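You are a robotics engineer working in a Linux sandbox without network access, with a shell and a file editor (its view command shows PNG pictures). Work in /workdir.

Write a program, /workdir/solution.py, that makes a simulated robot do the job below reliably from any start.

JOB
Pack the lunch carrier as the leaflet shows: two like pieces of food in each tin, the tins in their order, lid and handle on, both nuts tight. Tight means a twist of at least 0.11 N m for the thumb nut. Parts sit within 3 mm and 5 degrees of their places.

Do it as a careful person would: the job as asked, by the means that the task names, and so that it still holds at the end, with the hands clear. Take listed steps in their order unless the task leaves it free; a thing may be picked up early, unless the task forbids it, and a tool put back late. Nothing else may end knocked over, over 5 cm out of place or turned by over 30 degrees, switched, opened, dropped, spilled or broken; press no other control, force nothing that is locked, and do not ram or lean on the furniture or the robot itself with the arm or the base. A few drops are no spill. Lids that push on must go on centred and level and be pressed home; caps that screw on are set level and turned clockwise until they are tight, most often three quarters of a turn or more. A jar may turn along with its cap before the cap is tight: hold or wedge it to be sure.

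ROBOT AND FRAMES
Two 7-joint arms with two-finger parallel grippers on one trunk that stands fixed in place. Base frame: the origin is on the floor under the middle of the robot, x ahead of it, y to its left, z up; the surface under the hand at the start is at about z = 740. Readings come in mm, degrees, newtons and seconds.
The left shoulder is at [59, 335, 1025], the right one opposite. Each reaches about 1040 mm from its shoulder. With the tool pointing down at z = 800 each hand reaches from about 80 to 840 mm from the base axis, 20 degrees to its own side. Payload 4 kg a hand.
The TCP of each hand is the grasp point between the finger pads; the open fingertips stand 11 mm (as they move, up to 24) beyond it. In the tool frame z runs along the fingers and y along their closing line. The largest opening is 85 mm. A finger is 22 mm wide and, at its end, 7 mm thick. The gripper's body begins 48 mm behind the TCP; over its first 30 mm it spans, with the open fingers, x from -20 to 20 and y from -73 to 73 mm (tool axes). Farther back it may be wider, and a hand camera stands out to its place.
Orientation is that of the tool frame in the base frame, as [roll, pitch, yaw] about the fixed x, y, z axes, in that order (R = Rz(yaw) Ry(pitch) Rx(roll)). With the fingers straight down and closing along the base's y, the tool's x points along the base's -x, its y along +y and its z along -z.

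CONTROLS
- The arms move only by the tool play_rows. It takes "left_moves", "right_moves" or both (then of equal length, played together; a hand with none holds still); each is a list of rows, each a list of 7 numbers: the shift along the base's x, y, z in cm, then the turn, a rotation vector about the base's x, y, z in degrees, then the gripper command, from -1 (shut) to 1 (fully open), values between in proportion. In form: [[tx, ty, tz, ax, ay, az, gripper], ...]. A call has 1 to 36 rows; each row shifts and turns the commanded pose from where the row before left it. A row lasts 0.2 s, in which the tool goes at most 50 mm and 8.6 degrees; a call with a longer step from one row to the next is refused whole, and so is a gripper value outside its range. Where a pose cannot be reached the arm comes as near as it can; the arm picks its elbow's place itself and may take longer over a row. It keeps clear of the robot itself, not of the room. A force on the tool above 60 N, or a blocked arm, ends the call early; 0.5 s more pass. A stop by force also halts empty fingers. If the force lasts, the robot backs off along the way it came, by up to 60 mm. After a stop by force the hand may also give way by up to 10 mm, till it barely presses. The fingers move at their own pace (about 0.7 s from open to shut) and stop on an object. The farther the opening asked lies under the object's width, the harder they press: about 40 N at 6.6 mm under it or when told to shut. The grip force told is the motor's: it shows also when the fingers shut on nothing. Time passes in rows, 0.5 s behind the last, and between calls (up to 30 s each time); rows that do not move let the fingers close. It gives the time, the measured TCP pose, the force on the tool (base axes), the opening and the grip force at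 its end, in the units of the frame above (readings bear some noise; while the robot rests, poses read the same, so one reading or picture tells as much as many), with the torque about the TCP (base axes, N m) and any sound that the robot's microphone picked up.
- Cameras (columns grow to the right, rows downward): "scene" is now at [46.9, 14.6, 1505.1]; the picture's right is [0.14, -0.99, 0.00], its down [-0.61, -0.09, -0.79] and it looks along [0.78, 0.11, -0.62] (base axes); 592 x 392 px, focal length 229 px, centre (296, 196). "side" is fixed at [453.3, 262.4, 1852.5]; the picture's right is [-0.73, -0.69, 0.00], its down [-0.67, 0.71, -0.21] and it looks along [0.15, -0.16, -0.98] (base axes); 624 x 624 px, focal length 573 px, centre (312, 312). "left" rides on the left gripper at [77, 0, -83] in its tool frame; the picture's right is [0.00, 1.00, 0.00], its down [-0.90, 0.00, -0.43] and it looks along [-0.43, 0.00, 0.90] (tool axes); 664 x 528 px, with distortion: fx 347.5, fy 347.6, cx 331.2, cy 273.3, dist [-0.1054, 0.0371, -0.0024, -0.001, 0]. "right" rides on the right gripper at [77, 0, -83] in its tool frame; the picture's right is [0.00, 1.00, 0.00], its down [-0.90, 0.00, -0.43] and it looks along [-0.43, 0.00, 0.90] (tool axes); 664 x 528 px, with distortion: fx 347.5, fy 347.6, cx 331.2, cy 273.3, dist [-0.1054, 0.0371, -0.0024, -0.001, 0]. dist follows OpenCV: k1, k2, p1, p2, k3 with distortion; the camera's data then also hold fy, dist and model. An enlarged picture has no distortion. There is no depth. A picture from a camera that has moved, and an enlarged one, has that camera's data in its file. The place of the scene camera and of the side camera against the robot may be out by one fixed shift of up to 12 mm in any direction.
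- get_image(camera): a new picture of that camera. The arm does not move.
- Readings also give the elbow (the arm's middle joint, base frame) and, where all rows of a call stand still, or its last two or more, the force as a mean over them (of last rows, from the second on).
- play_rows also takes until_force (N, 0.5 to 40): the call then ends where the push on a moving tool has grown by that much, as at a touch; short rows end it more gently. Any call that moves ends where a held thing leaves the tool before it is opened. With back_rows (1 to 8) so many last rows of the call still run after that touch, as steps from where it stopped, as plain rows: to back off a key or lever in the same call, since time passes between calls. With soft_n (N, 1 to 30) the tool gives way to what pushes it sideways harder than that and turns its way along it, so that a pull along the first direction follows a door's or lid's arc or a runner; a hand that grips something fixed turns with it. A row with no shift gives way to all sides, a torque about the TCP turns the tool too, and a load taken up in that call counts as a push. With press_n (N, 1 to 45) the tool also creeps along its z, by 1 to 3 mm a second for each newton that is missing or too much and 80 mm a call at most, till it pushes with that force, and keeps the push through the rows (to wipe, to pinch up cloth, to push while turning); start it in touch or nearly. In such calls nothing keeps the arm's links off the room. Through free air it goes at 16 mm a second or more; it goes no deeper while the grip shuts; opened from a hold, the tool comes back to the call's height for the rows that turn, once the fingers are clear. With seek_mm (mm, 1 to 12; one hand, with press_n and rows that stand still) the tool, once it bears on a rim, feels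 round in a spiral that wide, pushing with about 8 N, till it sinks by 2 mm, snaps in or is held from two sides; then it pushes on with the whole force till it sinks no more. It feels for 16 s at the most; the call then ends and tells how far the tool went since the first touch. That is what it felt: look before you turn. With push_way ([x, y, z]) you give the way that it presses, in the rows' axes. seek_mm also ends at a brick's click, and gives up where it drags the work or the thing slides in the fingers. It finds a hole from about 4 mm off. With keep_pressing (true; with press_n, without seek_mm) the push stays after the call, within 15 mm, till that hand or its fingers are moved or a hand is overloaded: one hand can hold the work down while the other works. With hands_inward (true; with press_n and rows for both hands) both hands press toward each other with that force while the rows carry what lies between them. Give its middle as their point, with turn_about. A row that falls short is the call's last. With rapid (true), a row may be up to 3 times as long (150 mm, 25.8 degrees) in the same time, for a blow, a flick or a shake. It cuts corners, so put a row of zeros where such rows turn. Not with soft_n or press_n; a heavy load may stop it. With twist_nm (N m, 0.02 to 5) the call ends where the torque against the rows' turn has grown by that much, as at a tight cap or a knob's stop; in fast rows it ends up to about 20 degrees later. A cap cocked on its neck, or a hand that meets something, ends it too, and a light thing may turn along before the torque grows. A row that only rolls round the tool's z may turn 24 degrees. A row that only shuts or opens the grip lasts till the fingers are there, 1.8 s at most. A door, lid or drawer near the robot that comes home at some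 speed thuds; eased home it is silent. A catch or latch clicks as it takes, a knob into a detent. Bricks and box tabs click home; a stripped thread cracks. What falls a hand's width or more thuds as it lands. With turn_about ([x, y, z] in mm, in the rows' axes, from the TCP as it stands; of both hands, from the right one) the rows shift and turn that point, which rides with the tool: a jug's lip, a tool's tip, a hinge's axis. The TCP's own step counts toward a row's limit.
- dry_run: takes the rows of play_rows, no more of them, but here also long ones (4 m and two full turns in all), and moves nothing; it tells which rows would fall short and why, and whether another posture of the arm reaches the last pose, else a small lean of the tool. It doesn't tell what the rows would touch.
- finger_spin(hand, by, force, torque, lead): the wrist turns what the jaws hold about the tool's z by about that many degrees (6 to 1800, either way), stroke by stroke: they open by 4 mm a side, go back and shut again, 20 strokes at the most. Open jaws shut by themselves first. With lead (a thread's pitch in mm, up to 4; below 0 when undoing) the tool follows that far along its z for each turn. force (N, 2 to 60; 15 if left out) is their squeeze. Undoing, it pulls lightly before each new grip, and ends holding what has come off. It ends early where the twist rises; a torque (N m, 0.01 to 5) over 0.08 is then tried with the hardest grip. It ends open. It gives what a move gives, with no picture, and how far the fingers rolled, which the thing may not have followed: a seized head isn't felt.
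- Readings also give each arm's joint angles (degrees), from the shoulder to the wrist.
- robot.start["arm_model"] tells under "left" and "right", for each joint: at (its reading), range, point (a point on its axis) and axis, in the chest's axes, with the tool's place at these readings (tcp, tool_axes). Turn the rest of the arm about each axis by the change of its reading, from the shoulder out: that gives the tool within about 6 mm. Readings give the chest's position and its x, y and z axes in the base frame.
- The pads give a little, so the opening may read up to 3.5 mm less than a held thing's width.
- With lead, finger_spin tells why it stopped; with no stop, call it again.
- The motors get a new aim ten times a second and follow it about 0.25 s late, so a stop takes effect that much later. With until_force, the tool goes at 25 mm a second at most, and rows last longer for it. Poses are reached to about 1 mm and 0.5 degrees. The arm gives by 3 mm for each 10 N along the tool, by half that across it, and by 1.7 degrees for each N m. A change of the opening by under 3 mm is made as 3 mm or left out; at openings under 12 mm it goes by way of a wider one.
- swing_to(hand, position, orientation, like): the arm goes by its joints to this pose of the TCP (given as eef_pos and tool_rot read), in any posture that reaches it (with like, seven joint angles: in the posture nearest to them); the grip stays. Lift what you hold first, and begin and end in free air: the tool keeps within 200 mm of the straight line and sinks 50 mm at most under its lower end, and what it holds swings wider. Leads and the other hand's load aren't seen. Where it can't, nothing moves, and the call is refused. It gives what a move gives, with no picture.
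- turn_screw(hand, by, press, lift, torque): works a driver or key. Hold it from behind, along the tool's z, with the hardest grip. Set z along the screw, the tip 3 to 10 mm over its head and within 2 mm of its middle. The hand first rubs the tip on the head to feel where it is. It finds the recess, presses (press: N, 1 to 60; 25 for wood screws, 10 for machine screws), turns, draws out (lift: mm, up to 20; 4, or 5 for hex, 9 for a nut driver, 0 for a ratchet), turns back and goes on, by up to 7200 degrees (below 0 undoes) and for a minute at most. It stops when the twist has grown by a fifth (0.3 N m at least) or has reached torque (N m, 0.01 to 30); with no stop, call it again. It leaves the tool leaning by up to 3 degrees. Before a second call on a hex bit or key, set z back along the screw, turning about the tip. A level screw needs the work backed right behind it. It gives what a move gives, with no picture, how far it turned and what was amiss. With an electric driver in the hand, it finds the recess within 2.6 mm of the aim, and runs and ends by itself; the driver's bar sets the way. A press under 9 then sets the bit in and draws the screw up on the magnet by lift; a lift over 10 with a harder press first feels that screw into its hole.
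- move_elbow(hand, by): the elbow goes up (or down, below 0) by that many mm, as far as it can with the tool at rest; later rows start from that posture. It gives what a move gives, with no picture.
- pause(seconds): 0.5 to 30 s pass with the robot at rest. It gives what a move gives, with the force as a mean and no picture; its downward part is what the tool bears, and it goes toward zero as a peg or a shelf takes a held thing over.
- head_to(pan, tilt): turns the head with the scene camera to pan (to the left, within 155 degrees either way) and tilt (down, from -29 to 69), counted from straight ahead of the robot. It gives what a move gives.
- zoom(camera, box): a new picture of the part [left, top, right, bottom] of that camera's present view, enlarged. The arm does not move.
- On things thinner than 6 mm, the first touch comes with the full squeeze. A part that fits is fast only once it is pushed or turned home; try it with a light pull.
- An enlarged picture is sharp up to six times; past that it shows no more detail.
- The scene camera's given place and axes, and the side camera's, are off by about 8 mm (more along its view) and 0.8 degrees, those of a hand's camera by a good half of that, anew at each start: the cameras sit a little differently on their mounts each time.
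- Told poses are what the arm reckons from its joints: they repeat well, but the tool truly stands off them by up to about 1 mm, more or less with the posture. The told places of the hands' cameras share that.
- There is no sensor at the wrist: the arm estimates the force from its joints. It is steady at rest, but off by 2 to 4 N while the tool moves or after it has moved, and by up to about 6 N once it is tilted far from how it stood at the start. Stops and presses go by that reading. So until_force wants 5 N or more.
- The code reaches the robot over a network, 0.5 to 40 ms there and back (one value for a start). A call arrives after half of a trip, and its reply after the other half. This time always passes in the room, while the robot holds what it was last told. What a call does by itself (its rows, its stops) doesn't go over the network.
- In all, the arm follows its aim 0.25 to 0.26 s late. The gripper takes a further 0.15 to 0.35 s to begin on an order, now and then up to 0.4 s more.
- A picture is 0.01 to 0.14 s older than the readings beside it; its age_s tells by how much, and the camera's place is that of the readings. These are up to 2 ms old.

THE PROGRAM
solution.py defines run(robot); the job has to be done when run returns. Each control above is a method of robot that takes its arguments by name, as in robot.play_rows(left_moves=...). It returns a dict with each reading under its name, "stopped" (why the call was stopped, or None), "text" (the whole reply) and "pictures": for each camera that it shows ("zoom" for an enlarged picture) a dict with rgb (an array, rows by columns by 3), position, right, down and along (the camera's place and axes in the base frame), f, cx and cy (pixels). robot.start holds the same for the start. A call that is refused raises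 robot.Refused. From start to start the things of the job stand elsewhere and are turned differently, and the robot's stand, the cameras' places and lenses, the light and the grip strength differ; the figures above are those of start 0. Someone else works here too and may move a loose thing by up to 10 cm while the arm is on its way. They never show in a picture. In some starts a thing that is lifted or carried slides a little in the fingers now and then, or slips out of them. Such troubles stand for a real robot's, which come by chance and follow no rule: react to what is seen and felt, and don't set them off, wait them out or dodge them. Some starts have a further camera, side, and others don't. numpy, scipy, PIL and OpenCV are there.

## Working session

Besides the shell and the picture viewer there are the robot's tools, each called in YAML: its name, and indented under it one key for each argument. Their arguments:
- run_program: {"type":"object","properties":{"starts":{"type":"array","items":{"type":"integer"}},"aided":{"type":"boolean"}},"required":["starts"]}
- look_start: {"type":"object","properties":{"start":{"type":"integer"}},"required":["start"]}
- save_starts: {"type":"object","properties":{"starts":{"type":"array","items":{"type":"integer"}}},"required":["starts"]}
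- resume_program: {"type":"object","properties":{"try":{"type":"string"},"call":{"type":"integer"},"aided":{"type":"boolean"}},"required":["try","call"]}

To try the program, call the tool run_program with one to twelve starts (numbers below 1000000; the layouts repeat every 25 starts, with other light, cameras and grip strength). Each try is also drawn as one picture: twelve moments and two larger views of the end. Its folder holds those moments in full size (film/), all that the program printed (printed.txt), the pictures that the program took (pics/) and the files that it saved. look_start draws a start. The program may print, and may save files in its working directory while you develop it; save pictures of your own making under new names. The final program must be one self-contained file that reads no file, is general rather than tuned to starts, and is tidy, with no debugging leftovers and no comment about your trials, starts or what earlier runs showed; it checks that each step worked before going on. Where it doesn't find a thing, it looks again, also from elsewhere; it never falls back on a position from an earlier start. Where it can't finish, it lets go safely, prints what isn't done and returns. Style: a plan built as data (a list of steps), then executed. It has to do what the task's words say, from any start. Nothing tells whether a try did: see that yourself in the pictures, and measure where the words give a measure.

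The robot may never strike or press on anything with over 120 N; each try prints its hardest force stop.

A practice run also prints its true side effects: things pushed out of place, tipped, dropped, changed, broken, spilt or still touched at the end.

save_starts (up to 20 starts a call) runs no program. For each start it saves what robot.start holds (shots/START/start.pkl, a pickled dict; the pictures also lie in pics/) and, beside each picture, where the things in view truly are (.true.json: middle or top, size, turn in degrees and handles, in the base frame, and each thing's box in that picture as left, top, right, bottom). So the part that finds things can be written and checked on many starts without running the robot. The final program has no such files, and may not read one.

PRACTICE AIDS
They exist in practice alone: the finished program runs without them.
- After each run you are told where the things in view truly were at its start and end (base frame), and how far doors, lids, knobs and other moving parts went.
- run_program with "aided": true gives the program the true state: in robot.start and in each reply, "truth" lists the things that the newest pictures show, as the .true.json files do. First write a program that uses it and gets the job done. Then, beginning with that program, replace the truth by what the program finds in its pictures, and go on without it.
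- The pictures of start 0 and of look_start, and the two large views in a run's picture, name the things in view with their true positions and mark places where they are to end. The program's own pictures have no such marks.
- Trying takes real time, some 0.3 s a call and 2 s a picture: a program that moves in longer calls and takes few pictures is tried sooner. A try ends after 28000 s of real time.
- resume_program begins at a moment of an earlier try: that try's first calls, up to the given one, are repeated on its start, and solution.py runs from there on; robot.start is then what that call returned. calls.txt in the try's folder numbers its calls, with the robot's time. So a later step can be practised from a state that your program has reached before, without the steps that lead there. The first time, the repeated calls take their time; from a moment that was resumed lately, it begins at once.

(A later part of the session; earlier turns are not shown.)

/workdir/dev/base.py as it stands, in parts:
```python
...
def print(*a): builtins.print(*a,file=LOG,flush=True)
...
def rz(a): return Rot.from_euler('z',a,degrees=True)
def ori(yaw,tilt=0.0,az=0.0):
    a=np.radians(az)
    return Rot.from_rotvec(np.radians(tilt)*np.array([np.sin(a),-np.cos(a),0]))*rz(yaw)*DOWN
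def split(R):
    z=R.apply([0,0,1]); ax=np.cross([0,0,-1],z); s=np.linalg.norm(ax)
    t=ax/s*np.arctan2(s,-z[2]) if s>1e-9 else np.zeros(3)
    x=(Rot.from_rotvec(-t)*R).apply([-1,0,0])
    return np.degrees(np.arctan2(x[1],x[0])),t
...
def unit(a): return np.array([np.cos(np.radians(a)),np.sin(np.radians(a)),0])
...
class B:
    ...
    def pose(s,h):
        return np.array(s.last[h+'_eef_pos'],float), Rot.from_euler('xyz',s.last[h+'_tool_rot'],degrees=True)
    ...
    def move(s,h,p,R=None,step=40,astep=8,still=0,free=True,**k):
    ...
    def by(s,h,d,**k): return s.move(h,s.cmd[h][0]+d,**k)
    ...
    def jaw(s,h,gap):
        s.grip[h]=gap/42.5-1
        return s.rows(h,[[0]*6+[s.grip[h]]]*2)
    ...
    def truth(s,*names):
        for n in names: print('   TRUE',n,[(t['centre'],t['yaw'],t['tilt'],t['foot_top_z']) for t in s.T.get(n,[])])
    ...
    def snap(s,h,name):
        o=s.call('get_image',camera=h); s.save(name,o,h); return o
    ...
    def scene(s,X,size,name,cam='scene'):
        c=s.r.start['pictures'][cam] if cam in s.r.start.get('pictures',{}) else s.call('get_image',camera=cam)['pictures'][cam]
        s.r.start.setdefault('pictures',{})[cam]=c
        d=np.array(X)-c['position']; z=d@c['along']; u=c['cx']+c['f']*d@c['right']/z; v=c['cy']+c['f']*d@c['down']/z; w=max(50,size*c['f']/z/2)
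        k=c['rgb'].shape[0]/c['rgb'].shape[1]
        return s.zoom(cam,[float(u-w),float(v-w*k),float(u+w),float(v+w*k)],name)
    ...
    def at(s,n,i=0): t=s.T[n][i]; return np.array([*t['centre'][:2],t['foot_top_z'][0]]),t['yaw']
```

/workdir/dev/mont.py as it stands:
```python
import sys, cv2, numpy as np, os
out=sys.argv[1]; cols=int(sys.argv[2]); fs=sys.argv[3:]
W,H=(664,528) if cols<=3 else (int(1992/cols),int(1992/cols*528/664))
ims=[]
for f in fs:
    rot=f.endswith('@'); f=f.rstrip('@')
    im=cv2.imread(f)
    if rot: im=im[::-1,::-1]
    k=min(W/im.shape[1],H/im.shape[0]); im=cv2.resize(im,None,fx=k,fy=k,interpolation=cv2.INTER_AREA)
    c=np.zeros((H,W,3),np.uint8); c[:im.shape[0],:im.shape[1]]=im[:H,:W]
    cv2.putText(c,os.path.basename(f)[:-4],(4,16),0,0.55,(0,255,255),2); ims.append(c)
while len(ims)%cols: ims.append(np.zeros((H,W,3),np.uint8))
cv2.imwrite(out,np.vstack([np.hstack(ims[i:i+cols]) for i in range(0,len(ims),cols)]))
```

resume_program:
  try: "015_start0"
  call: 123
  aided: true

```text
start 0: the program ran to its end; ended at 502 s after 210 calls; force stops 0; side effects: none; picture: runs/018_start0/film.png
truly, at the start (base frame, mm): carrier frame middle [735.0, 100.0, 813.0], turned -90.0 degrees; green tin middle [587.0, 306.0, 760.0], turned -75.0 degrees; stuffed vine leaf middle [575.0, -245.0, 755.0], turned -10.0 degrees; stuffed vine leaf middle [645.0, -95.0, 755.0], turned 30.0 degrees; red tin middle [618.0, 531.0, 760.0], turned 19.0 degrees; kibbeh dome middle [575.0, -95.0, 757.0], turned -90.0 degrees; kibbeh dome middle [645.0, -170.0, 757.0], turned 70.0 degrees; yellow tin middle [836.0, 301.0, 760.0], turned -78.0 degrees; semolina biscuit middle [575.0, -170.0, 755.0], turned -50.0 degrees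; semolina biscuit middle [645.0, -245.0, 755.0], turned 110.0 degrees; carrier lid middle [827.0, -78.0, 754.0], turned 79.0 degrees; carrier handle middle [854.0, -225.0, 771.0], turned -28.0 degrees; thumb nut middle [706.0, 338.0, 748.0], turned -123.0 degrees; thumb nut middle [619.0, 68.0, 748.0], turned -17.0 degrees; blue platter middle [610.0, -170.0, 746.0], turned -90.0 degrees
truly, at the end (base frame, mm): carrier frame middle [626.0, 178.0, 813.0], turned -97.0 degrees; green tin middle [625.0, 178.0, 767.0], turned -97.0 degrees; stuffed vine leaf middle [575.0, -245.0, 755.0], turned -10.0 degrees; stuffed vine leaf middle [645.0, -95.0, 755.0], turned 30.0 degrees; red tin middle [626.0, 178.0, 807.0], turned 84.0 degrees; kibbeh dome middle [575.0, -95.0, 757.0], turned -90.0 degrees; kibbeh dome middle [645.0, -170.0, 757.0], turned 70.0 degrees; yellow tin middle [626.0, 177.0, 847.0], turned -97.0 degrees; semolina biscuit middle [575.0, -170.0, 755.0], turned -50.0 degrees; semolina biscuit middle [645.0, -245.0, 755.0], turned 110.0 degrees; carrier lid middle [627.0, 178.0, 875.0], turned 98.0 degrees; carrier handle middle [633.0, 182.0, 910.0], turned 89.0 degrees; thumb nut middle [634.0, 252.0, 882.0], turned 20.0 degrees; thumb nut middle [619.0, 68.0, 748.0], turned -16.0 degrees; blue platter middle [610.0, -170.0, 746.0], turned -90.0 degrees; carrier leaflet middle [1056.0, 184.0, 873.0], turned -91.0 degrees
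```

```bash
cd /workdir/runs/018_start0; cat log.txt | cut -c1-200
```

```text
0 [631.0, 243.0, 889.0] -52.0 [880.0, 897.0] -91.0 T -0.01 -0.11 F [0.4, 0.7, -2.0] 24.6 18.3 50.2 196.5  0
1 [631.0, 243.0, 888.0] -132.0 [880.0, 896.0] -91.0 T 0.02 -0.06 F [-0.9, -0.5, 0.3] 25.0 19.2 50.1 204.2  0
2 [631.0, 243.0, 888.0] 148.0 [880.0, 896.0] -91.0 T -0.06 -0.06 F [-1.2, -0.5, -1.9] 25.0 18.6 50.1 212.6  0
3 [631.0, 243.0, 888.0] 73.0 [880.0, 896.0] -91.0 T -0.08 -0.04 F [-0.2, -1.2, -1.0] 23.0 16.6 50.3 220.9  0
4 [631.0, 243.0, 888.0] -7.0 [880.0, 896.0] -91.0 T -0.06 -0.09 F [0.5, 0.2, -1.3] 24.6 18.8 50.0 228.6  0
5 [631.0, 243.0, 887.0] -87.0 [879.0, 895.0] -91.0 T 0.03 -0.03 F [0.8, -0.4, -0.8] 25.0 19.5 50.1 236.5  0
6 [631.0, 243.0, 887.0] -167.0 [879.0, 895.0] -91.0 T -0.06 -0.07 F [-0.1, 0.6, -0.5] 25.0 19.1 50.1 244.5  0
7 [631.0, 243.0, 887.0] 118.0 [879.0, 895.0] -91.0 T 0.04 -0.04 F [-0.4, -1.6, -0.2] 23.0 16.8 50.2 252.6  0
8 [631.0, 243.0, 887.0] 29.0 [879.0, 895.0] -90.0 T 0.03 -0.14 F [1.0, 1.2, -1.5] 23.0 18.9 50.4 261.0  0
9 [631.0, 244.0, 886.0] -52.0 [878.0, 895.0] -91.0 T 0.01 -0.04 F [-1.6, 1.3, -0.6] 24.6 17.9 50.2 268.8  0
10 [631.0, 244.0, 886.0] -132.0 [878.0, 894.0] -91.0 T -0.1 0.04 F [0.0, -0.1, -0.7] 25.0 18.9 50.0 278.1  0
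11 [631.0, 243.0, 886.0] 148.0 [878.0, 894.0] -91.0 T -0.07 -0.11 F [0.5, -0.4, -1.9] 25.0 18.6 50.3 288.2  0
12 [631.0, 244.0, 886.0] 73.0 [878.0, 894.0] -91.0 T 0.08 0.0 F [0.9, 2.0, -1.4] 23.0 16.7 50.1 296.9  0
13 [631.0, 244.0, 886.0] -8.0 [878.0, 894.0] -91.0 T 0.05 -0.07 F [0.0, -0.8, -0.1] 24.6 18.7 50.2 304.8  0
14 [631.0, 244.0, 885.0] -88.0 [877.0, 893.0] -90.0 T -0.08 0.07 F [-0.4, 0.3, -1.0] 25.0 17.3 50.1 313.1  0
15 [631.0, 244.0, 885.0] -168.0 [877.0, 893.0] -90.0 T -0.1 -0.08 F [0.8, -0.2, -1.8] 25.0 18.6 50.3 322.3  0
16 [631.0, 244.0, 885.0] 118.0 [877.0, 893.0] -90.0 T 0.01 -0.03 F [0.5, 1.6, -0.7] 23.0 20.0 50.2 330.4  0
17 [631.0, 244.0, 885.0] 38.0 [877.0, 893.0] -91.0 T 0.0 -0.05 F [-1.3, 0.2, 1.5] 24.6 18.2 50.3 338.5  0
18 [631.0, 244.0, 885.0] -43.0 [877.0, 893.0] -91.0 T -0.01 -0.18 F [-0.1, 0.5, -0.6] 25.0 19.2 49.9 346.1  0
19 [631.0, 244.0, 884.0] -122.0 [876.0, 892.0] -91.0 T -0.01 -0.02 F [1.0, -0.3, -0.8] 25.0 19.2 50.0 353.8  0
20 [631.0, 244.0, 884.0] 163.0 [876.0, 892.0] -90.0 T -0.01 -0.13 F [-0.2, 1.4, -0.9] 23.0 17.1 50.2 362.7  0
21 [631.0, 244.0, 884.0] 82.0 [876.0, 892.0] -91.0 T 0.09 -0.04 F [-1.1, 0.5, -1.9] 24.6 18.3 50.3 371.7  0
22 [632.0, 244.0, 884.0] 2.0 [876.0, 892.0] -91.0 T 0.08 -0.05 F [-3.3, -1.3, -0.7] 25.0 18.8 50.0 379.4  0
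23 [631.0, 244.0, 883.0] -77.0 [875.0, 891.0] -91.0 T 0.0 0.01 F [0.6, 3.8, -0.7] 25.0 18.3 50.4 387.2  0
24 [631.0, 244.0, 883.0] -152.0 [875.0, 891.0] -91.0 T -0.11 0.0 F [-1.7, 2.3, -0.4] 23.0 16.8 50.1 396.7  0
25 [631.0, 245.0, 883.0] 127.0 [875.0, 891.0] -91.0 T -0.08 -0.01 F [-2.1, 2.1, -1.5] 24.6 18.4 50.0 404.8  0
26 [632.0, 245.0, 883.0] 47.0 [875.0, 891.0] -91.0 T -0.03 -0.03 F [-2.1, 0.1, -0.5] 25.0 17.8 50.2 412.9  0
27 [632.0, 245.0, 883.0] -18.0 [875.0, 891.0] -91.0 T 0.03 0.02 F [-2.3, 1.2, 0.7] 23.0 17.7 49.9 421.6  0
28 [631.0, 246.0, 882.0] -101.0 [874.0, 890.0] -91.0 T -0.09 0.04 F [-2.5, 1.3, 0.4] 24.2 17.6 50.3 430.7  0
29 [634.0, 247.0, 882.0] -173.0 [874.0, 890.0] -93.0 T -0.02 0.0 F [-0.4, 1.2, -1.4] 25.0 19.4 50.3 439.5  0
30 [631.0, 247.0, 882.0] 118.0 [874.0, 890.0] -91.0 T -0.03 0.0 F [0.4, 2.3, -0.6] 23.0 18.2 50.5 448.0  0
31 [632.0, 248.0, 882.0] 29.0 [874.0, 890.0] -92.0 T -0.01 -0.04 F [-2.5, 1.8, 0.6] 23.0 18.0 50.4 456.5  0
32 [636.0, 248.0, 882.0] 22.0 [874.0, 890.0] -94.0 T 0.01 -0.02 F [-2.9, 2.6, -0.4] 24.2 15.9 50.0 465.9  0
33 [634.0, 253.0, 882.0] 24.0 [874.0, 890.0] -95.0 T 0.0 0.03 F [-1.2, -2.0, -0.6] 23.0 16.5 72.8 473.6 stopped in row 8 (left hand):  0
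    34.0 [874.0, 890.0] -90.0 98.0 [-0.38, -0.18, -0.14] [-4.1, 5.2, 5.6] 126.2 25.0 19.2 []
    31.0 [874.0, 890.0] -91.0 98.0 [-0.26, -0.08, -0.02] [-3.8, 4.7, 5.5] 122.4 25.0 18.6 []
    27.0 [874.0, 890.0] -91.0 97.0 [0.02, 0.03, -0.06] [-2.3, 4.5, 2.9] 118.5 25.0 18.4 []
    24.0 [874.0, 890.0] -91.0 96.0 [-0.01, 0.13, 0.02] [-0.7, 4.0, 3.0] 114.3 25.0 18.3 []
    24.0 [874.0, 890.0] -91.0 96.0 [0.27, -0.02, 0.05] [-1.2, 1.3, 3.4] 110.5 25.0 18.7 []
    24.0 [874.0, 890.0] -91.0 96.0 [-0.19, 0.18, 0.08] [0.8, 2.3, 3.6] 106.5 25.0 17.8 []
    24.0 [874.0, 890.0] -91.0 96.0 [-0.12, -0.04, 0.0] [-3.3, 1.4, 2.4] 102.2 24.6 17.2 []
    30.0 [874.0, 890.0] -91.0 96.0 [-0.28, 0.16, -0.02] [-2.1, 0.9, 3.0] 98.2 23.0 19.2 []
    26.0 [874.0, 890.0] -91.0 96.0 [-0.24, 0.04, 0.04] [-2.3, 0.9, 5.3] 94.2 23.0 18.7 []
    23.0 [874.0, 890.0] -92.0 95.0 [-0.03, 0.12, 0.16] [-2.5, -0.8, 3.6] 90.4 23.0 19.3 []
    23.0 [874.0, 890.0] -92.0 95.0 [-0.02, 0.11, 0.27] [-2.1, -0.4, 3.5] 86.8 23.8 20.5 []
    22.0 [874.0, 890.0] -93.0 94.0 [-0.19, -0.05, 0.24] [-1.9, -0.3, 2.4] 82.5 24.2 21.1 []
    21.0 [874.0, 890.0] -94.0 93.0 [-0.09, -0.09, 0.19] [-2.2, -1.6, 1.6] 78.6 24.6 22.4 []
    20.0 [874.0, 890.0] -95.0 92.0 [-0.22, 0.09, 0.16] [-0.3, 0.7, 1.7] 74.4 24.6 20.2 []
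    19.0 [874.0, 890.0] -96.0 91.0 [0.04, 0.17, 0.27] [-1.5, -2.5, 1.7] 70.2 25.0 21.5 []
    19.0 [874.0, 890.0] -97.0 91.0 [-0.28, 0.43, 0.29] [-0.7, -0.4, 1.2] 66.4 25.0 21.2 []
```

```bash
cd /workdir/runs/018_start0; python3 ../../dev/mont.py ../../dev/m1.png 3 n0.png n20.png n25.png n29.png n33.png sn5.png; tail -1 calls.txt
```

```text
333 501.9 s zoom
```

View /workdir/dev/m1.png

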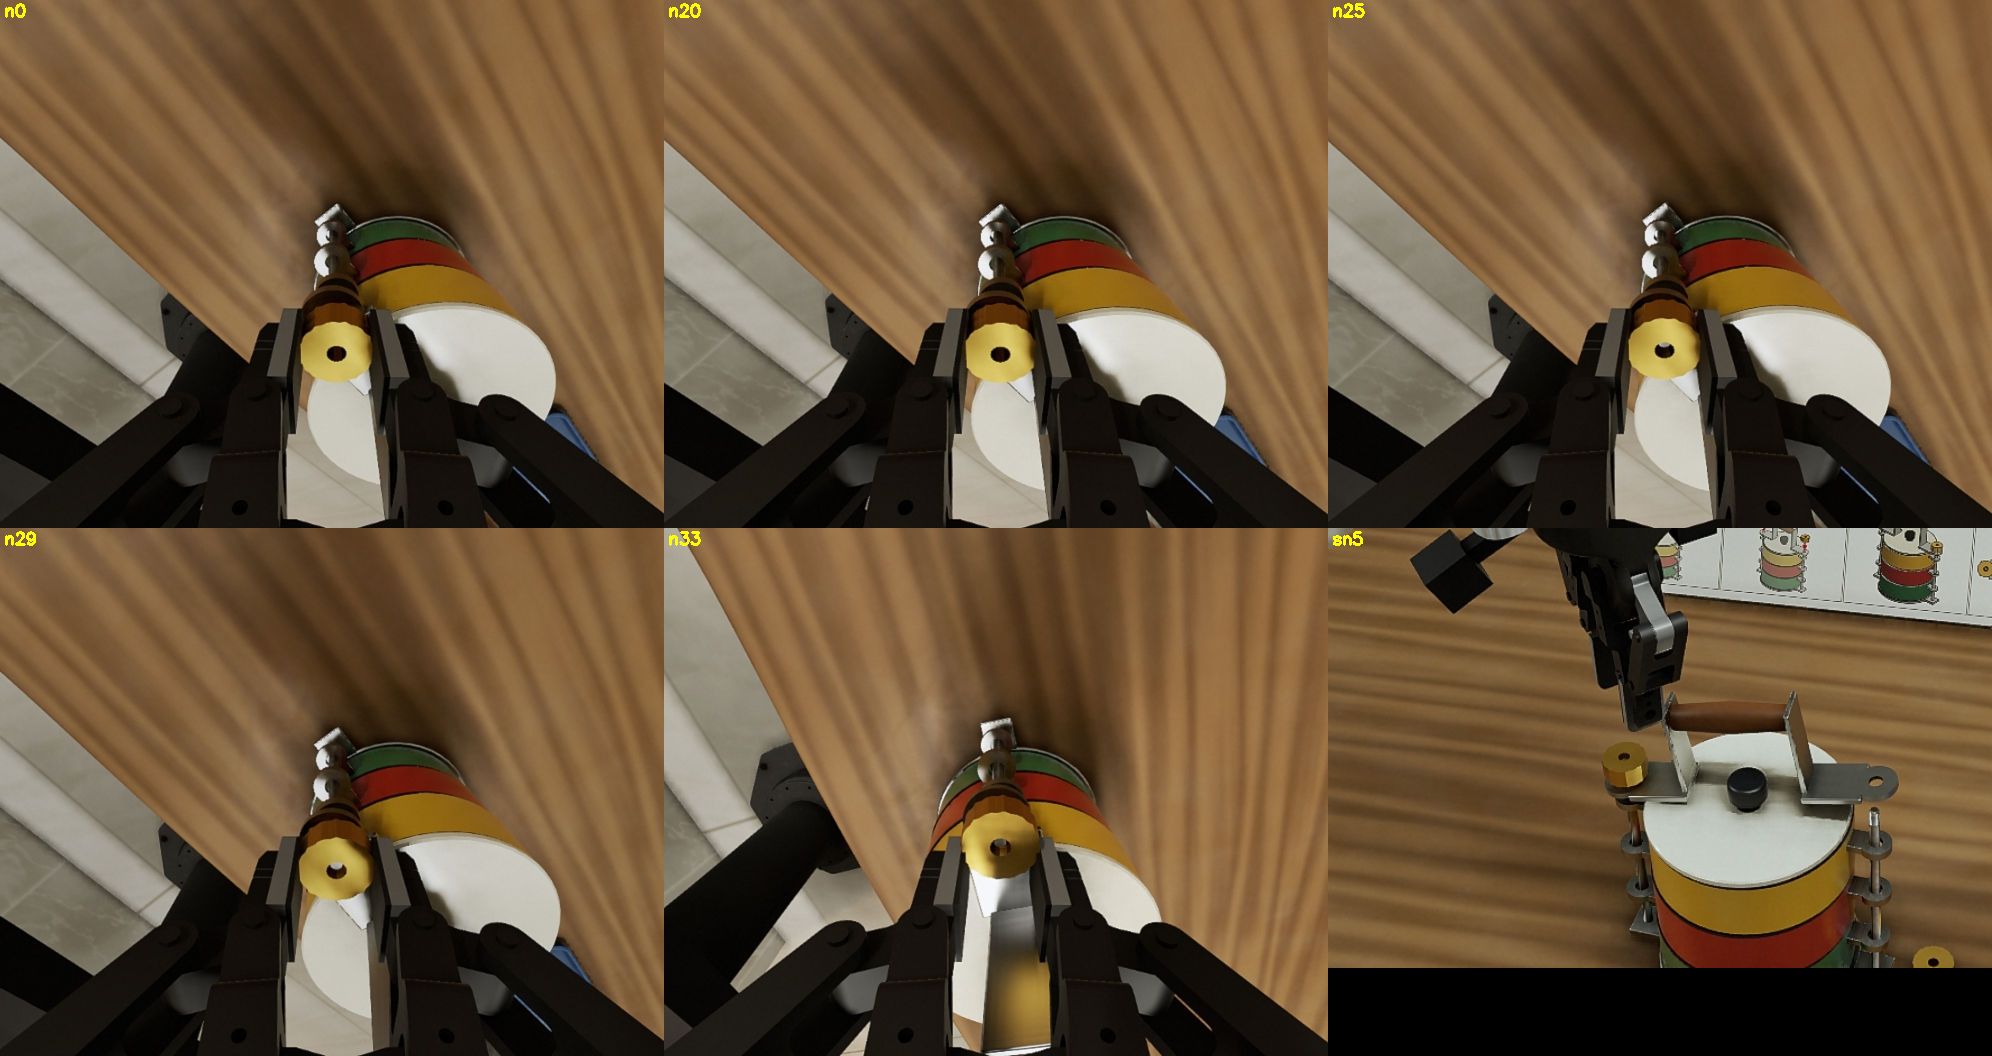

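```bash
cd /workdir/runs/018_start0; python3 -c "
import pickle
for k in list(range(0,22,3))+list(range(22,34)):
    o=pickle.load(open(f'n{k}.pkl','rb')); T={t['name']:t for t in o['truth']}; r=o['reading']
    print(k,r['left_eef_pos'],[(n[8:12],T[n]['centre'],T[n]['yaw'],T[n]['tilt'],T[n]['foot_top_z']) for n in('carrier handle','carrier frame')],r['left_joint angles'][::2])
"; grep -n play_rows calls.txt | sed -n '150,153p'; python3 - <<'E'
import cv2
im=cv2.imread('/workdir/runs/015_start0/sh5.png'); im2=cv2.imread('/workdir/runs/018_start0/sn5.png')
cv2.imwrite('/workdir/dev/m1.png',cv2.hconcat([cv2.resize(im[100:330,130:480],None,fx=2.6,fy=2.6,interpolation=cv2.INTER_CUBIC),cv2.resize(im2[140:370,250:600],None,fx=2.6,fy=2.6,interpolation=cv2.INTER_CUBIC)]))
E
```

```text
0 [631.4, 242.8, 907.0] [('hand', [630.0, 169.0, 902.0], 89.0, 0, [871.0, 933.0]), ('fram', [631.0, 168.0, 813.0], -91.0, 0, [740.0, 886.0])] [14.1, 10.7, -7.7, -53.5]
3 [631.5, 242.9, 907.6] [('hand', [630.0, 169.0, 902.0], 89.0, 0, [871.0, 933.0]), ('fram', [631.0, 168.0, 813.0], -91.0, 0, [740.0, 886.0])] [14.1, 10.9, -7.9, -53.5]
6 [631.3, 242.4, 906.3] [('hand', [630.0, 169.0, 902.0], 89.0, 0, [871.0, 933.0]), ('fram', [631.0, 168.0, 813.0], -91.0, 0, [740.0, 886.0])] [14.3, 11.0, -7.7, -53.4]
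9 [631.0, 242.9, 905.1] [('hand', [630.0, 170.0, 902.0], 89.0, 0, [871.0, 933.0]), ('fram', [630.0, 169.0, 813.0], -91.0, 0, [740.0, 886.0])] [14.0, 10.9, -8.1, -53.2]
12 [631.2, 243.4, 905.8] [('hand', [630.0, 170.0, 902.0], 89.0, 0, [871.0, 933.0]), ('fram', [630.0, 169.0, 813.0], -91.0, 0, [740.0, 886.0])] [14.4, 11.2, -7.8, -53.4]
15 [630.8, 242.9, 903.7] [('hand', [629.0, 170.0, 902.0], 90.0, 0, [871.0, 933.0]), ('fram', [630.0, 169.0, 813.0], -90.0, 0, [740.0, 886.0])] [14.2, 11.0, -8.0, -53.3]
18 [630.6, 243.2, 903.9] [('hand', [629.0, 170.0, 902.0], 90.0, 0, [871.0, 933.0]), ('fram', [630.0, 169.0, 813.0], -91.0, 0, [740.0, 886.0])] [14.1, 10.9, -8.0, -52.9]
21 [630.7, 242.9, 903.2] [('hand', [629.0, 170.0, 902.0], 90.0, 0, [871.0, 933.0]), ('fram', [630.0, 169.0, 813.0], -91.0, 0, [740.0, 886.0])] [14.5, 11.3, -7.9, -53.5]
22 [630.9, 242.7, 901.5] [('hand', [630.0, 170.0, 902.0], 89.0, 0, [871.0, 933.0]), ('fram', [630.0, 169.0, 813.0], -91.0, 0, [740.0, 887.0])] [14.3, 11.1, -8.0, -53.1]
23 [630.8, 243.6, 901.5] [('hand', [629.0, 170.0, 902.0], 89.0, 0, [871.0, 933.0]), ('fram', [630.0, 169.0, 813.0], -91.0, 0, [740.0, 887.0])] [14.3, 11.2, -8.0, -53.4]
24 [630.6, 243.4, 903.0] [('hand', [629.0, 170.0, 902.0], 89.0, 0, [871.0, 933.0]), ('fram', [630.0, 169.0, 813.0], -91.0, 0, [740.0, 887.0])] [14.3, 11.1, -8.0, -53.1]
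25 [630.4, 243.4, 901.6] [('hand', [629.0, 171.0, 902.0], 89.0, 0, [871.0, 933.0]), ('fram', [630.0, 170.0, 813.0], -91.0, 0, [740.0, 887.0])] [14.1, 11.0, -8.1, -52.9]
26 [630.5, 243.0, 901.3] [('hand', [630.0, 171.0, 903.0], 89.0, 1, [870.0, 935.0]), ('fram', [630.0, 170.0, 813.0], -91.0, 0, [740.0, 887.0])] [14.3, 11.1, -8.1, -53.2]
27 [629.7, 242.6, 901.4] [('hand', [629.0, 172.0, 904.0], 89.0, 2, [870.0, 938.0]), ('fram', [630.0, 171.0, 813.0], -91.0, 0, [740.0, 887.0])] [14.2, 11.0, -8.1, -52.9]
28 [629.6, 243.6, 901.8] [('hand', [629.0, 173.0, 906.0], 89.0, 4, [869.0, 942.0]), ('fram', [630.0, 171.0, 813.0], -91.0, 0, [740.0, 887.0])] [14.3, 11.2, -8.0, -53.3]
29 [631.6, 242.9, 900.9] [('hand', [630.0, 175.0, 906.0], 88.0, 4, [868.0, 944.0]), ('fram', [631.0, 172.0, 813.0], -93.0, 0, [740.0, 887.0])] [14.2, 11.1, -8.1, -53.2]
30 [630.0, 244.7, 901.0] [('hand', [628.0, 176.0, 908.0], 89.0, 6, [867.0, 949.0]), ('fram', [630.0, 172.0, 813.0], -91.0, 0, [740.0, 887.0])] [14.2, 11.2, -8.1, -53.3]
31 [629.2, 243.9, 901.1] [('hand', [628.0, 177.0, 909.0], 88.0, 7, [867.0, 951.0]), ('fram', [630.0, 173.0, 813.0], -92.0, 0, [740.0, 887.0])] [14.2, 11.2, -8.1, -53.3]
32 [631.6, 242.4, 900.6] [('hand', [630.0, 177.0, 907.0], 87.0, 6, [868.0, 947.0]), ('fram', [630.0, 173.0, 813.0], -94.0, 0, [740.0, 887.0])] [14.3, 11.1, -8.1, -53.1]
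33 [630.4, 239.9, 901.0] [('hand', [627.0, 182.0, 907.0], 85.0, 6, [867.0, 947.0]), ('fram', [628.0, 178.0, 813.0], -95.0, 0, [740.0, 887.0])] [17.2, 16.6, -12.3, -73.2]
198:198 313.1 s play_rows
200:200 314.5 s play_rows
201:201 317.2 s play_rows
202:202 318.5 s play_rows
```

View /workdir/dev/m1.png

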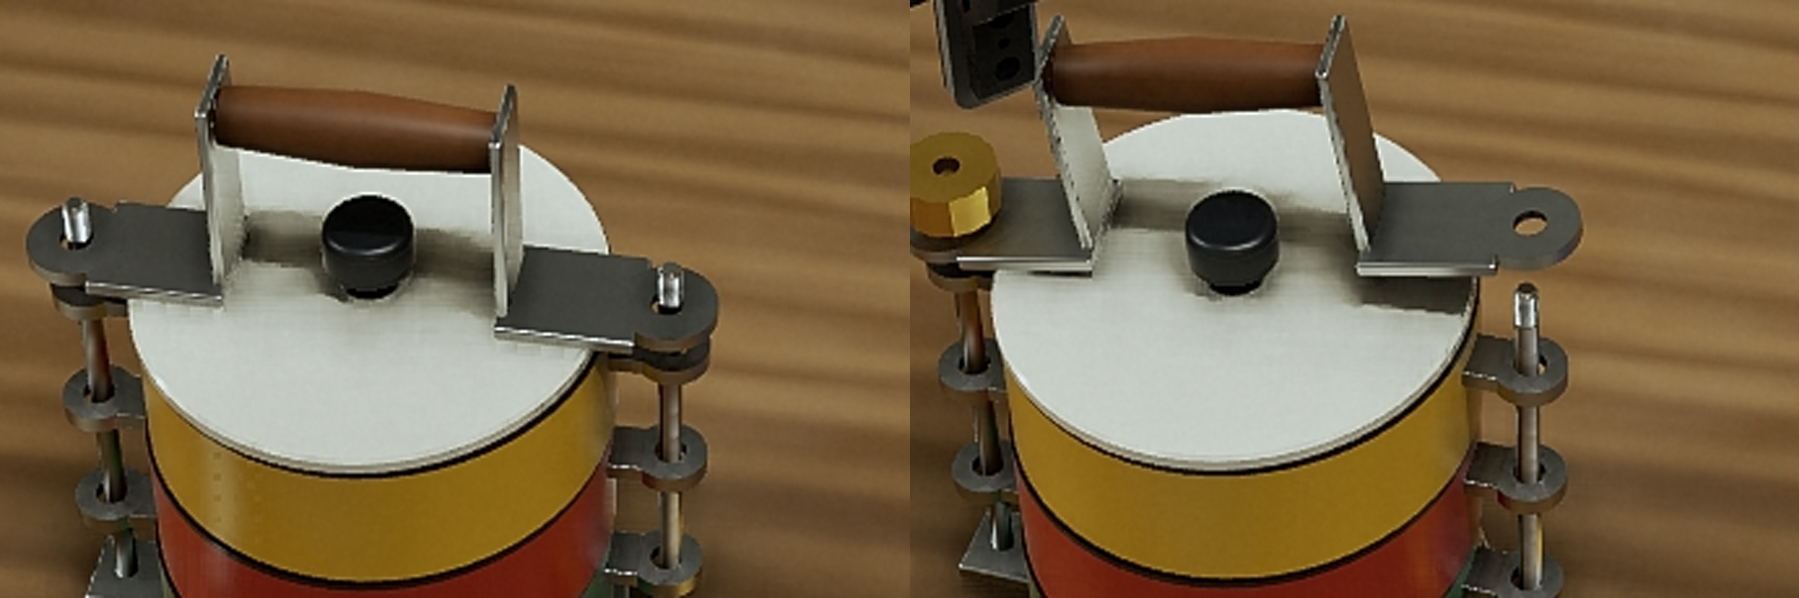

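```bash
cd /workdir; cat dev/base.py > solution.py; cat >> solution.py <<'E'

def run(robot):
    b=B(robot,{'left':22/42.5-1,'right':45/42.5-1}); h='left'; b.quiet=True
    pA,RA=b.pose(h); G=lambda g:g/42.5-1
    def tz(o): return o['left_torque'][2]
    def state(tag,o):
        b.snap(h,'n'); p=b.pose(h)[0]; t=min(b.T['thumb nut'],key=lambda t:np.linalg.norm(t['centre']-p)); f=b.T['carrier frame'][0]; hd=b.T['carrier handle'][0]
        print(tag,t['centre'],'rel',(t['yaw']-f['yaw'])%360,t['foot_top_z'],f['centre'][:2],f['yaw'],'hd',hd['tilt'],hd['foot_top_z'],'T',tz(o),o['left_force'],o['left_finger_gap'],o['left_finger_force'],o['left_tool_rot'][2],o['time_s'],(o['stopped'] or '')[:40],[l for l in o['text'].split('\n') if 'heard' in l] or '')
    def strokes(p,R,n):
        b.move(h,p,rz(-40)*R)
        for k in range(n):
            Z=[0]*6
            rows=[Z+[G(33)]]+[[0,0,0,0,0,20,G(33)]]*4+[Z+[G(33)],Z+[G(21)]]+[[0,0,-.0055,0,0,-20,G(21)]]*4+[Z+[G(21)]]
            o=b.rows(h,rows); b.grip[h]=G(21)
            if k%4==3 or k==n-1: state(k,o); b.jaw(h,33); b.move(h,p-[0,0,(k+1)*.22],rz(-40)*R)
    strokes(pA,RA,22); b.by(h,[0,0,80]); pA=pA-[0,0,5]
    N=np.array([619,68,748.]); R=ori(90,28,90)
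    b.move(h,[620,0,990],R); b.jaw(h,40); b.move(h,N-R.apply([0,0,100])); b.move(h,N-R.apply([0,0,23]),step=10); b.jaw(h,21); b.by(h,[0,-20,20],still=2); b.snap(h,'r'); b.truth('thumb nut')
    N=np.array([540,20,748.]); b.move(h,N-R.apply([0,0,23])+[0,0,10]); b.by(h,[0,0,-10],step=3); b.jaw(h,45); b.by(h,[0,0,60]); b.snap(h,'r2'); b.truth('thumb nut')
    R=ori(130); b.move(h,N+[0,0,80],R); b.move(h,N+[0,0,19],step=15); b.jaw(h,21); b.move(h,N+[0,0,220]); pB=np.array([631,94,0.]); RB=ori(90)
    b.move(h,pB+[0,0,935],RB,still=2); b.snap(h,'r3'); t=max(b.T['thumb nut'],key=lambda t:t['centre'][2]); F,FY=b.at('carrier frame'); X=F+75*unit(FY); print(t['centre'],X)
    pB=(b.pose(h)[0]+X-t['centre'])*[1,1,0]; b.move(h,pB+[0,0,918],still=2); o=b.move(h,pB+[0,0,890],step=1.5,until_force=5); state('B on',o); pB=b.pose(h)[0]
    strokes(pB,RB,22); pB=pB-[0,0,5]
    def tighten(p,R,g):
        b.by(h,[0,0,60]); b.move(h,p+[0,0,60],rz(40)*R); 
        for k in range(12):
            b.move(h,p,rz(40)*R,astep=8); b.jaw(h,g); ts=[]
            for j in range(8):
                o=b.rows(h,[[0,0,0,0,0,-5,b.grip[h]]]*2+[[0]*6+[b.grip[h]]]*2); ts.append(tz(o))
                if tz(o)>.12: state('    ',o)
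                if len(ts)>2 and min(ts[-3:])>.15: break
            state(f'{k} {ts}',o); b.jaw(h,33)
            if len(ts)>2 and min(ts[-3:])>.15: break
    tighten(pB,RB,15); tighten(pA,RA,15); tighten(pB,RB,15)
    b.by(h,[0,0,80]); b.scene(pA,300,'sn5')
E
```

```text
(no output)
```

resume_program:
  try: "015_start0"
  call: 123
  aided: true

```text
start 0: the program ran to its end; ended at 644 s after 260 calls; force stops 0; side effects: none; picture: runs/019_start0/film.png
truly, at the start (base frame, mm): carrier frame middle [735.0, 100.0, 813.0], turned -90.0 degrees; green tin middle [587.0, 306.0, 760.0], turned -75.0 degrees; stuffed vine leaf middle [575.0, -245.0, 755.0], turned -10.0 degrees; stuffed vine leaf middle [645.0, -95.0, 755.0], turned 30.0 degrees; red tin middle [618.0, 531.0, 760.0], turned 19.0 degrees; kibbeh dome middle [575.0, -95.0, 757.0], turned -90.0 degrees; kibbeh dome middle [645.0, -170.0, 757.0], turned 70.0 degrees; yellow tin middle [836.0, 301.0, 760.0], turned -78.0 degrees; semolina biscuit middle [575.0, -170.0, 755.0], turned -50.0 degrees; semolina biscuit middle [645.0, -245.0, 755.0], turned 110.0 degrees; carrier lid middle [827.0, -78.0, 754.0], turned 79.0 degrees; carrier handle middle [854.0, -225.0, 771.0], turned -28.0 degrees; thumb nut middle [706.0, 338.0, 748.0], turned -123.0 degrees; thumb nut middle [619.0, 68.0, 748.0], turned -17.0 degrees; blue platter middle [610.0, -170.0, 746.0], turned -90.0 degrees
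truly, at the end (base frame, mm): carrier frame middle [636.0, 167.0, 813.0], turned -76.0 degrees; green tin middle [635.0, 168.0, 767.0], turned -76.0 degrees; stuffed vine leaf middle [575.0, -245.0, 755.0], turned -10.0 degrees; stuffed vine leaf middle [645.0, -95.0, 755.0], turned 30.0 degrees; red tin middle [635.0, 167.0, 807.0], turned 104.0 degrees; kibbeh dome middle [575.0, -95.0, 757.0], turned -90.0 degrees; kibbeh dome middle [645.0, -170.0, 757.0], turned 70.0 degrees; yellow tin middle [636.0, 167.0, 847.0], turned -77.0 degrees; semolina biscuit middle [575.0, -170.0, 755.0], turned -50.0 degrees; semolina biscuit middle [645.0, -245.0, 755.0], turned 110.0 degrees; carrier lid middle [636.0, 167.0, 876.0], turned 118.0 degrees; carrier handle middle [637.0, 168.0, 902.0], turned 104.0 degrees; thumb nut middle [618.0, 240.0, 884.0], turned 163.0 degrees; thumb nut middle [653.0, 95.0, 883.0], turned 100.0 degrees; blue platter middle [610.0, -170.0, 746.0], turned -90.0 degrees; carrier leaflet middle [1056.0, 184.0, 873.0], turned -91.0 degrees
```

```bash
cd /workdir/runs/019_start0; cat log.txt | sed 's/\.0\b//g' | cut -c1-220; tail -1 calls.txt
```

```text
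3 [631, 243, 888] rel 163 [880, 896] [631, 168] -91 hd 0 [871, 933] T 0 [-0.6, 1.1, 1] 23 19.4 50 205.9  
7 [631, 244, 887] rel 209 [879, 895] [630, 169] -91 hd 0 [871, 933] T -0.04 [-2.4, -1.1, -0.7] 23 19.1 49.9 225.2  
11 [631, 245, 886] rel 253 [878, 894] [630, 170] -91 hd 0 [871, 933] T -0.06 [-2.3, 1.8, 0.1] 23 19.3 49.6 244.6  
15 [631, 246, 885] rel 269 [877, 893] [629, 171] -91 hd 0 [871, 933] T -0.03 [-3.5, 4.2, 2.7] 25 18.7 50.1 265.8  
19 [638, 253, 884] rel 349 [876, 892] [630, 179] -96 hd 0 [871, 933] T 0.04 [-0.8, 4.6, 0.2] 23 17.5 51.1 286.7  
21 [646, 253, 888] rel 306 [879, 897] [653, 178] -88 hd 8 [873, 939] T 0.16 [3.2, 2.3, 0.9] 21.4 3 49.5 298  
   TRUE thumb nut [([632, 256, 884], -131, 0, [876, 892]), ([619, 49, 767], -23, 1, [759, 775])]
   TRUE thumb nut [([632, 256, 884], -131, 0, [876, 892]), ([541, 20, 748], -23, 0, [740, 756])]
[631, 94, 916] [664.87 108.92 740.  ]
B on [665, 108, 893] rel 9 [885, 901] [648, 182] -77 hd 0 [871, 933] T 0.05 [0.8, 0.2, -0.7] 23 18.8 -89.9 334.3 stopped in row 8 (left hand): the force  
3 [665, 109, 888] rel 15 [880, 896] [648, 182] -77 hd 0 [871, 933] T -0.02 [-3.4, 1.1, 1.2] 23 19.8 -130.3 355.2  
7 [665, 109, 887] rel 60 [879, 895] [649, 182] -77 hd 0 [871, 933] T 0 [2, 0.9, 2.2] 23 18.4 -130 375.7  
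11 [665, 108, 886] rel 105 [878, 894] [649, 182] -77 hd 0 [871, 933] T -0.04 [-0.3, -1.2, 1.5] 23 17.2 -130 396.1  
15 [665, 108, 885] rel 150 [877, 893] [648, 182] -78 hd 0 [871, 933] T -0.08 [0, -3.4, 0.8] 23 18.6 -130.1 416.8  
19 [665, 108, 884] rel 168 [876, 892] [648, 181] -78 hd 0 [871, 933] T 0 [0.9, -2.6, 0.1] 25 18.5 -130.2 437.4  
21 [664, 108, 884] rel 15 [876, 892] [648, 181] -78 hd 0 [871, 933] T -0.02 [-0.2, -2.6, 0] 23 18.8 -130.4 448.4  
0 [0.06, -0.01, 0.05, 0.01, 0.01, 0, -0.06, -0.03] [664, 108, 884] rel 286 [876, 892] [648, 181] -78 hd 0 [871, 933] T -0.03 [2.9, -0.8, 1.9] 23 38.8 -129.8 467.6  
1 [-0.07, -0.05, 0.02, 0.03, 0.02, -0.05, 0.06, 0] [664, 107, 884] rel 203 [875, 892] [648, 181] -78 hd 0 [871, 933] T 0 [2.3, -3.2, -1.6] 24.2 38.9 -130.3 484.4  
2 [-0.01, -0.1, -0.06, -0.01, 0.02, -0.03, -0.01, 0.02] [665, 108, 884] rel 121 [876, 892] [649, 181] -77 hd 0 [871, 933] T 0.02 [-0.9, -2.3, -1.2] 25 35 -130 500.6  
3 [-0.02, -0.05, -0.08, -0.08, -0.03, -0.05, 0.12, -0.08] [664, 107, 883] rel 42 [875, 891] [648, 180] -78 hd 0 [871, 933] T -0.08 [1.1, -1.6, -1.7] 25 35.9 -130 516.5  
4 [0.02, 0.01, -0.1, -0.1, 0.01, -0.07, 0, 0.02] [664, 107, 883] rel 331 [875, 891] [649, 181] -78 hd 0 [871, 934] T 0.02 [0.3, -2.9, -1.9] 23 38.5 -129.8 533  
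     [665, 107, 883] rel 252 [875, 891] [649, 180] -78 hd 1 [870, 934] T 0.13 [1.1, -0.7, -2.1] 23 35.8 -119.9 548  
5 [0.05, 0.1, 0.02, -0.12, 0, 0.02, 0.13, 0.09] [664, 107, 883] rel 242 [875, 891] [648, 181] -78 hd 1 [870, 934] T 0.09 [-0.8, 0.9, -0.3] 23 36.4 -130 549.4  
     [665, 107, 883] rel 237 [875, 891] [649, 181] -78 hd 1 [870, 934] T 0.15 [-2.7, -1.6, -0.8] 25 33.1 -59.8 556.3  
     [665, 107, 883] rel 236 [875, 891] [649, 181] -78 hd 1 [870, 934] T 0.17 [0.6, 0, -3.1] 23 35.9 -89.8 560.8  
     [663, 109, 883] rel 231 [875, 891] [651, 183] -81 hd 1 [870, 935] T 0.24 [-3.1, 1.8, -1] 23 36.3 -99.7 562.2  
     [662, 110, 883] rel 230 [874, 891] [659, 187] -90 hd 2 [870, 938] T 0.19 [-4.6, 3.9, -1.2] 23.8 36.6 -109.7 563.5  
6 [0.15, 0.1, -0.11, 0.17, 0.24, 0.19] [662, 110, 883] rel 229 [874, 891] [659, 187] -89 hd 2 [870, 938] T 0.19 [-4.6, 3.9, -1.2] 23.8 36.6 -109.7 563.5  
     [655, 262, 884] rel 298 [876, 892] [658, 187] -88 hd 1 [870, 934] T 0.14 [0.8, 7.9, 18.7] 16 2.1 120.8 576.9  
     [655, 262, 884] rel 298 [876, 892] [658, 187] -88 hd 1 [870, 934] T 0.23 [-1.6, 9.1, 19.1] 15.6 1 111.1 578.2  
     [655, 262, 884] rel 298 [876, 892] [658, 187] -88 hd 1 [870, 934] T 0.15 [-1.5, 10, 18.4] 15.2 0.6 100.9 579.6  
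     [655, 262, 884] rel 298 [876, 892] [658, 187] -88 hd 1 [870, 934] T 0.19 [1.8, 8.2, 18.5] 15.6 1.7 90.8 581  
     [655, 261, 884] rel 297 [876, 892] [658, 187] -88 hd 1 [870, 934] T 0.13 [4.8, 8.2, 16.6] 16.4 1.9 80.8 582.3  
     [654, 261, 884] rel 291 [876, 892] [657, 186] -88 hd 1 [870, 934] T 0.15 [6.5, 7.5, 13.2] 17.2 2.4 61 585  
     [657, 256, 886] rel 288 [878, 895] [656, 181] -93 hd 3 [871, 937] T 0.36 [7.7, 6.2, 15] 17.2 2.6 51.1 586.4  
0 [0.14, 0.23, 0.15, 0.19, 0.13, 0.05, 0.15, 0.36] [657, 256, 886] rel 288 [878, 895] [656, 181] -93 hd 3 [871, 937] T 0.36 [7.7, 6.2, 15] 17.2 2.6 51.1 586.4  
     [657, 259, 884] rel 243 [876, 892] [662, 184] -87 hd 1 [870, 934] T 0.16 [3.9, 3.7, 5.7] 15.6 0.8 80.1 599.5  
     [662, 253, 886] rel 242 [878, 895] [661, 178] -92 hd 2 [871, 937] T 0.36 [5.5, 2.6, 9.5] 15.6 2.2 70.3 600.8  
     [664, 247, 889] rel 243 [880, 898] [659, 172] -98 hd 4 [872, 940] T 0.37 [4.5, 3.9, 10.4] 16 2.4 60.3 602.2  
1 [0.06, 0, 0, 0.03, 0.16, 0.36, 0.37] [664, 247, 889] rel 243 [880, 898] [659, 172] -98 hd 4 [872, 940] T 0.37 [4.5, 3.9, 10.4] 16 2.4 60.3 602.2  
     [655, 99, 883] rel 224 [875, 891] [663, 174] -97 hd 1 [870, 934] T 0.14 [-2.4, -3.2, 9.8] 15.2 2.3 -59.8 615.8  
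     [655, 99, 883] rel 224 [875, 891] [664, 174] -97 hd 1 [870, 934] T 0.13 [-1.5, -5.3, 9.6] 14.8 1.5 -70 617.2  
     [655, 99, 883] rel 224 [875, 891] [664, 174] -97 hd 1 [870, 934] T 0.13 [-2.6, -3.9, 10.3] 14.8 0.9 -100.1 621.2  
0 [0.14, 0.13, 0.03, 0.06, 0.13, 0.06, 0.11, 0.1] [655, 99, 883] rel 224 [875, 891] [664, 174] -97 hd 1 [870, 934] T 0.1 [-2.9, -3.1, 9.6] 14.4 0.1 -130.1 625.2  
     [670, 94, 885] rel 176 [876, 893] [639, 162] -67 hd 2 [872, 935] T 0.28 [-3.1, -0.4, 2.1] 16 2.6 -79.5 636.1  
     [665, 96, 885] rel 173 [876, 894] [640, 168] -74 hd 4 [872, 939] T 0.45 [-5.7, 1.2, 4.5] 16.4 3 -89 637.5  
     [661, 99, 886] rel 172 [877, 895] [645, 174] -83 hd 6 [872, 941] T 0.49 [-8.2, 5.3, 5.5] 16.4 3.7 -98.8 638.8  
1 [-0.03, 0.06, 0.28, 0.45, 0.49] [661, 99, 886] rel 172 [877, 895] [645, 174] -83 hd 6 [872, 941] T 0.49 [-8.2, 5.3, 5.5] 16.4 3.7 -98.8 638.8  
383 643.6 s zoom
```

```bash
cd /workdir/runs; for d in 009 010 011 012 013 014 015 016 017 018 019; do D=$(ls -d ${d}_*); echo $D $(stat -c %y $D/solution.py | cut -c12-19) $(stat -c %y $D/film.png | cut -c12-19) $(ls $D/pics | grep -c png) pics; done; ls 019_start0/pics | head -5; du -sh /workdir/runs; df -h /workdir | tail -1
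```

```text
009_start0 02:12:18 00:00:00 15 pics
010_start0 02:15:19 00:00:00 8 pics
011_start0 02:18:53 00:00:00 27 pics
012_start0 02:25:06 00:00:00 4 pics
013_start0 02:32:20 00:00:00 25 pics
014_start0 02:37:21 00:00:00 18 pics
015_start0 02:43:34 00:00:00 36 pics
016_start0 02:49:17 00:00:00 12 pics
017_start0 02:56:20 00:00:00 19 pics
018_start0 02:58:56 00:00:00 53 pics
019_start0 03:12:53 00:00:00 51 pics
149_zoom.json
149_zoom.png
156_left.json
156_left.png
165_left.json
865M	/workdir/runs
/dev/vda        252G  2.6G   79G   4% /
```

```bash
cd /workdir/runs; for D in 007_* 008_* 015_* 013_*; do echo $D $(stat -c %y $D/solution.py | cut -c12-19) $(find $D -maxdepth 1 -type f -printf '%TT %f\n' | sort | sed -n '1p;3p;$p' | cut -c1-8,19-40 | tr '\n' ' ') $(tail -1 $D/calls.txt); done; stat -c '%y %z %w' 008_start0/film.png 008_start6/film.png 008_start23/film.png 015_start0/film.png 019_start0/film.png
```

```text
007_start0 02:02:13 00:00:000 calls.txt 02:02:130 solution.py 02:04:180 printed.txt 96 159.0 s play_rows
007_start4 02:02:14 00:00:000 calls.txt 02:02:140 solution.py 02:04:210 printed.txt 96 159.3 s play_rows
007_start6 02:02:12 00:00:000 calls.txt 02:02:120 solution.py 02:04:210 printed.txt 96 158.6 s play_rows
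008_start0 02:09:02 00:00:000 calls.txt 02:09:020 solution.py 02:09:520 fing_right_85.png 33 54.2 s get_image
008_start10 02:09:02 00:00:000 calls.txt 02:09:020 solution.py 02:09:530 fing_right_85.png 33 53.5 s get_image
008_start15 02:09:02 00:00:000 calls.txt 02:09:020 solution.py 02:09:520 fing_right_85.png 33 53.7 s get_image
008_start23 02:09:02 00:00:000 calls.txt 02:09:020 solution.py 02:09:520 fing_right_85.png 33 53.5 s get_image
008_start6 02:09:13 00:00:000 calls.txt 02:09:130 solution.py 02:10:030 fing_right_85.png 33 53.9 s get_image
015_start0 02:43:34 00:00:000 calls.txt 02:43:340 solution.py 02:47:530 sn4.png 123 186.5 s zoom
013_start0 02:32:20 00:00:000 calls.txt 02:32:200 solution.py 02:36:220 sl.png 189 272.4 s zoom
1970-01-01 00:00:00.000000000 +0000 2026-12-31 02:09:58.431187353 +0000 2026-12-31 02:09:58.431187353 +0000
1970-01-01 00:00:00.000000000 +0000 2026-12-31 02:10:09.255187749 +0000 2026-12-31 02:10:09.255187749 +0000
1970-01-01 00:00:00.000000000 +0000 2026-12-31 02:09:58.143187343 +0000 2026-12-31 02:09:58.143187343 +0000
1970-01-01 00:00:00.000000000 +0000 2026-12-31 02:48:34.311271997 +0000 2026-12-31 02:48:34.311271997 +0000
1970-01-01 00:00:00.000000000 +0000 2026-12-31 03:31:22.795365873 +0000 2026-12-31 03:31:22.795365873 +0000
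```

```bash
cd /workdir/dev; R=../runs/007_start0; python3 mont.py m1.png 3 $R/frame0.png $R/frame2.png $R/frame4.png $R/handle0.png $R/handle2.png $R/lid1.png; python3 - <<'E'
import json,glob
for s in range(25):
    T={}
    for f in glob.glob(f'/workdir/shots/{s}/pics/*.true.json'):
        for t in json.load(open(f))['things']: T.setdefault(t['name'],{})[tuple(t['centre'])]=t
    l=T.get('carrier leaflet'); far=max((c[0],n) for n in T if 'leaflet' not in n for c in T[n])
    p=list(T['blue platter'].values())[0]
    print(s,[(c,t['size'],t['yaw']) for c,t in l.items()] if l else None,far,p['centre'][:2],p['yaw'], sorted(set(T)-{'blue platter','carrier frame','carrier handle','carrier lid','green tin','red tin','yellow tin','kibbeh dome','semolina biscuit','stuffed vine leaf','thumb nut','carrier leaflet'})) if l or s<2 else 0
E
```

```text
0 None (854.0, 'carrier handle') [610.0, -170.0] -90.0 []
1 None (849.0, 'carrier lid') [592.0, -104.0] -92.0 []
```

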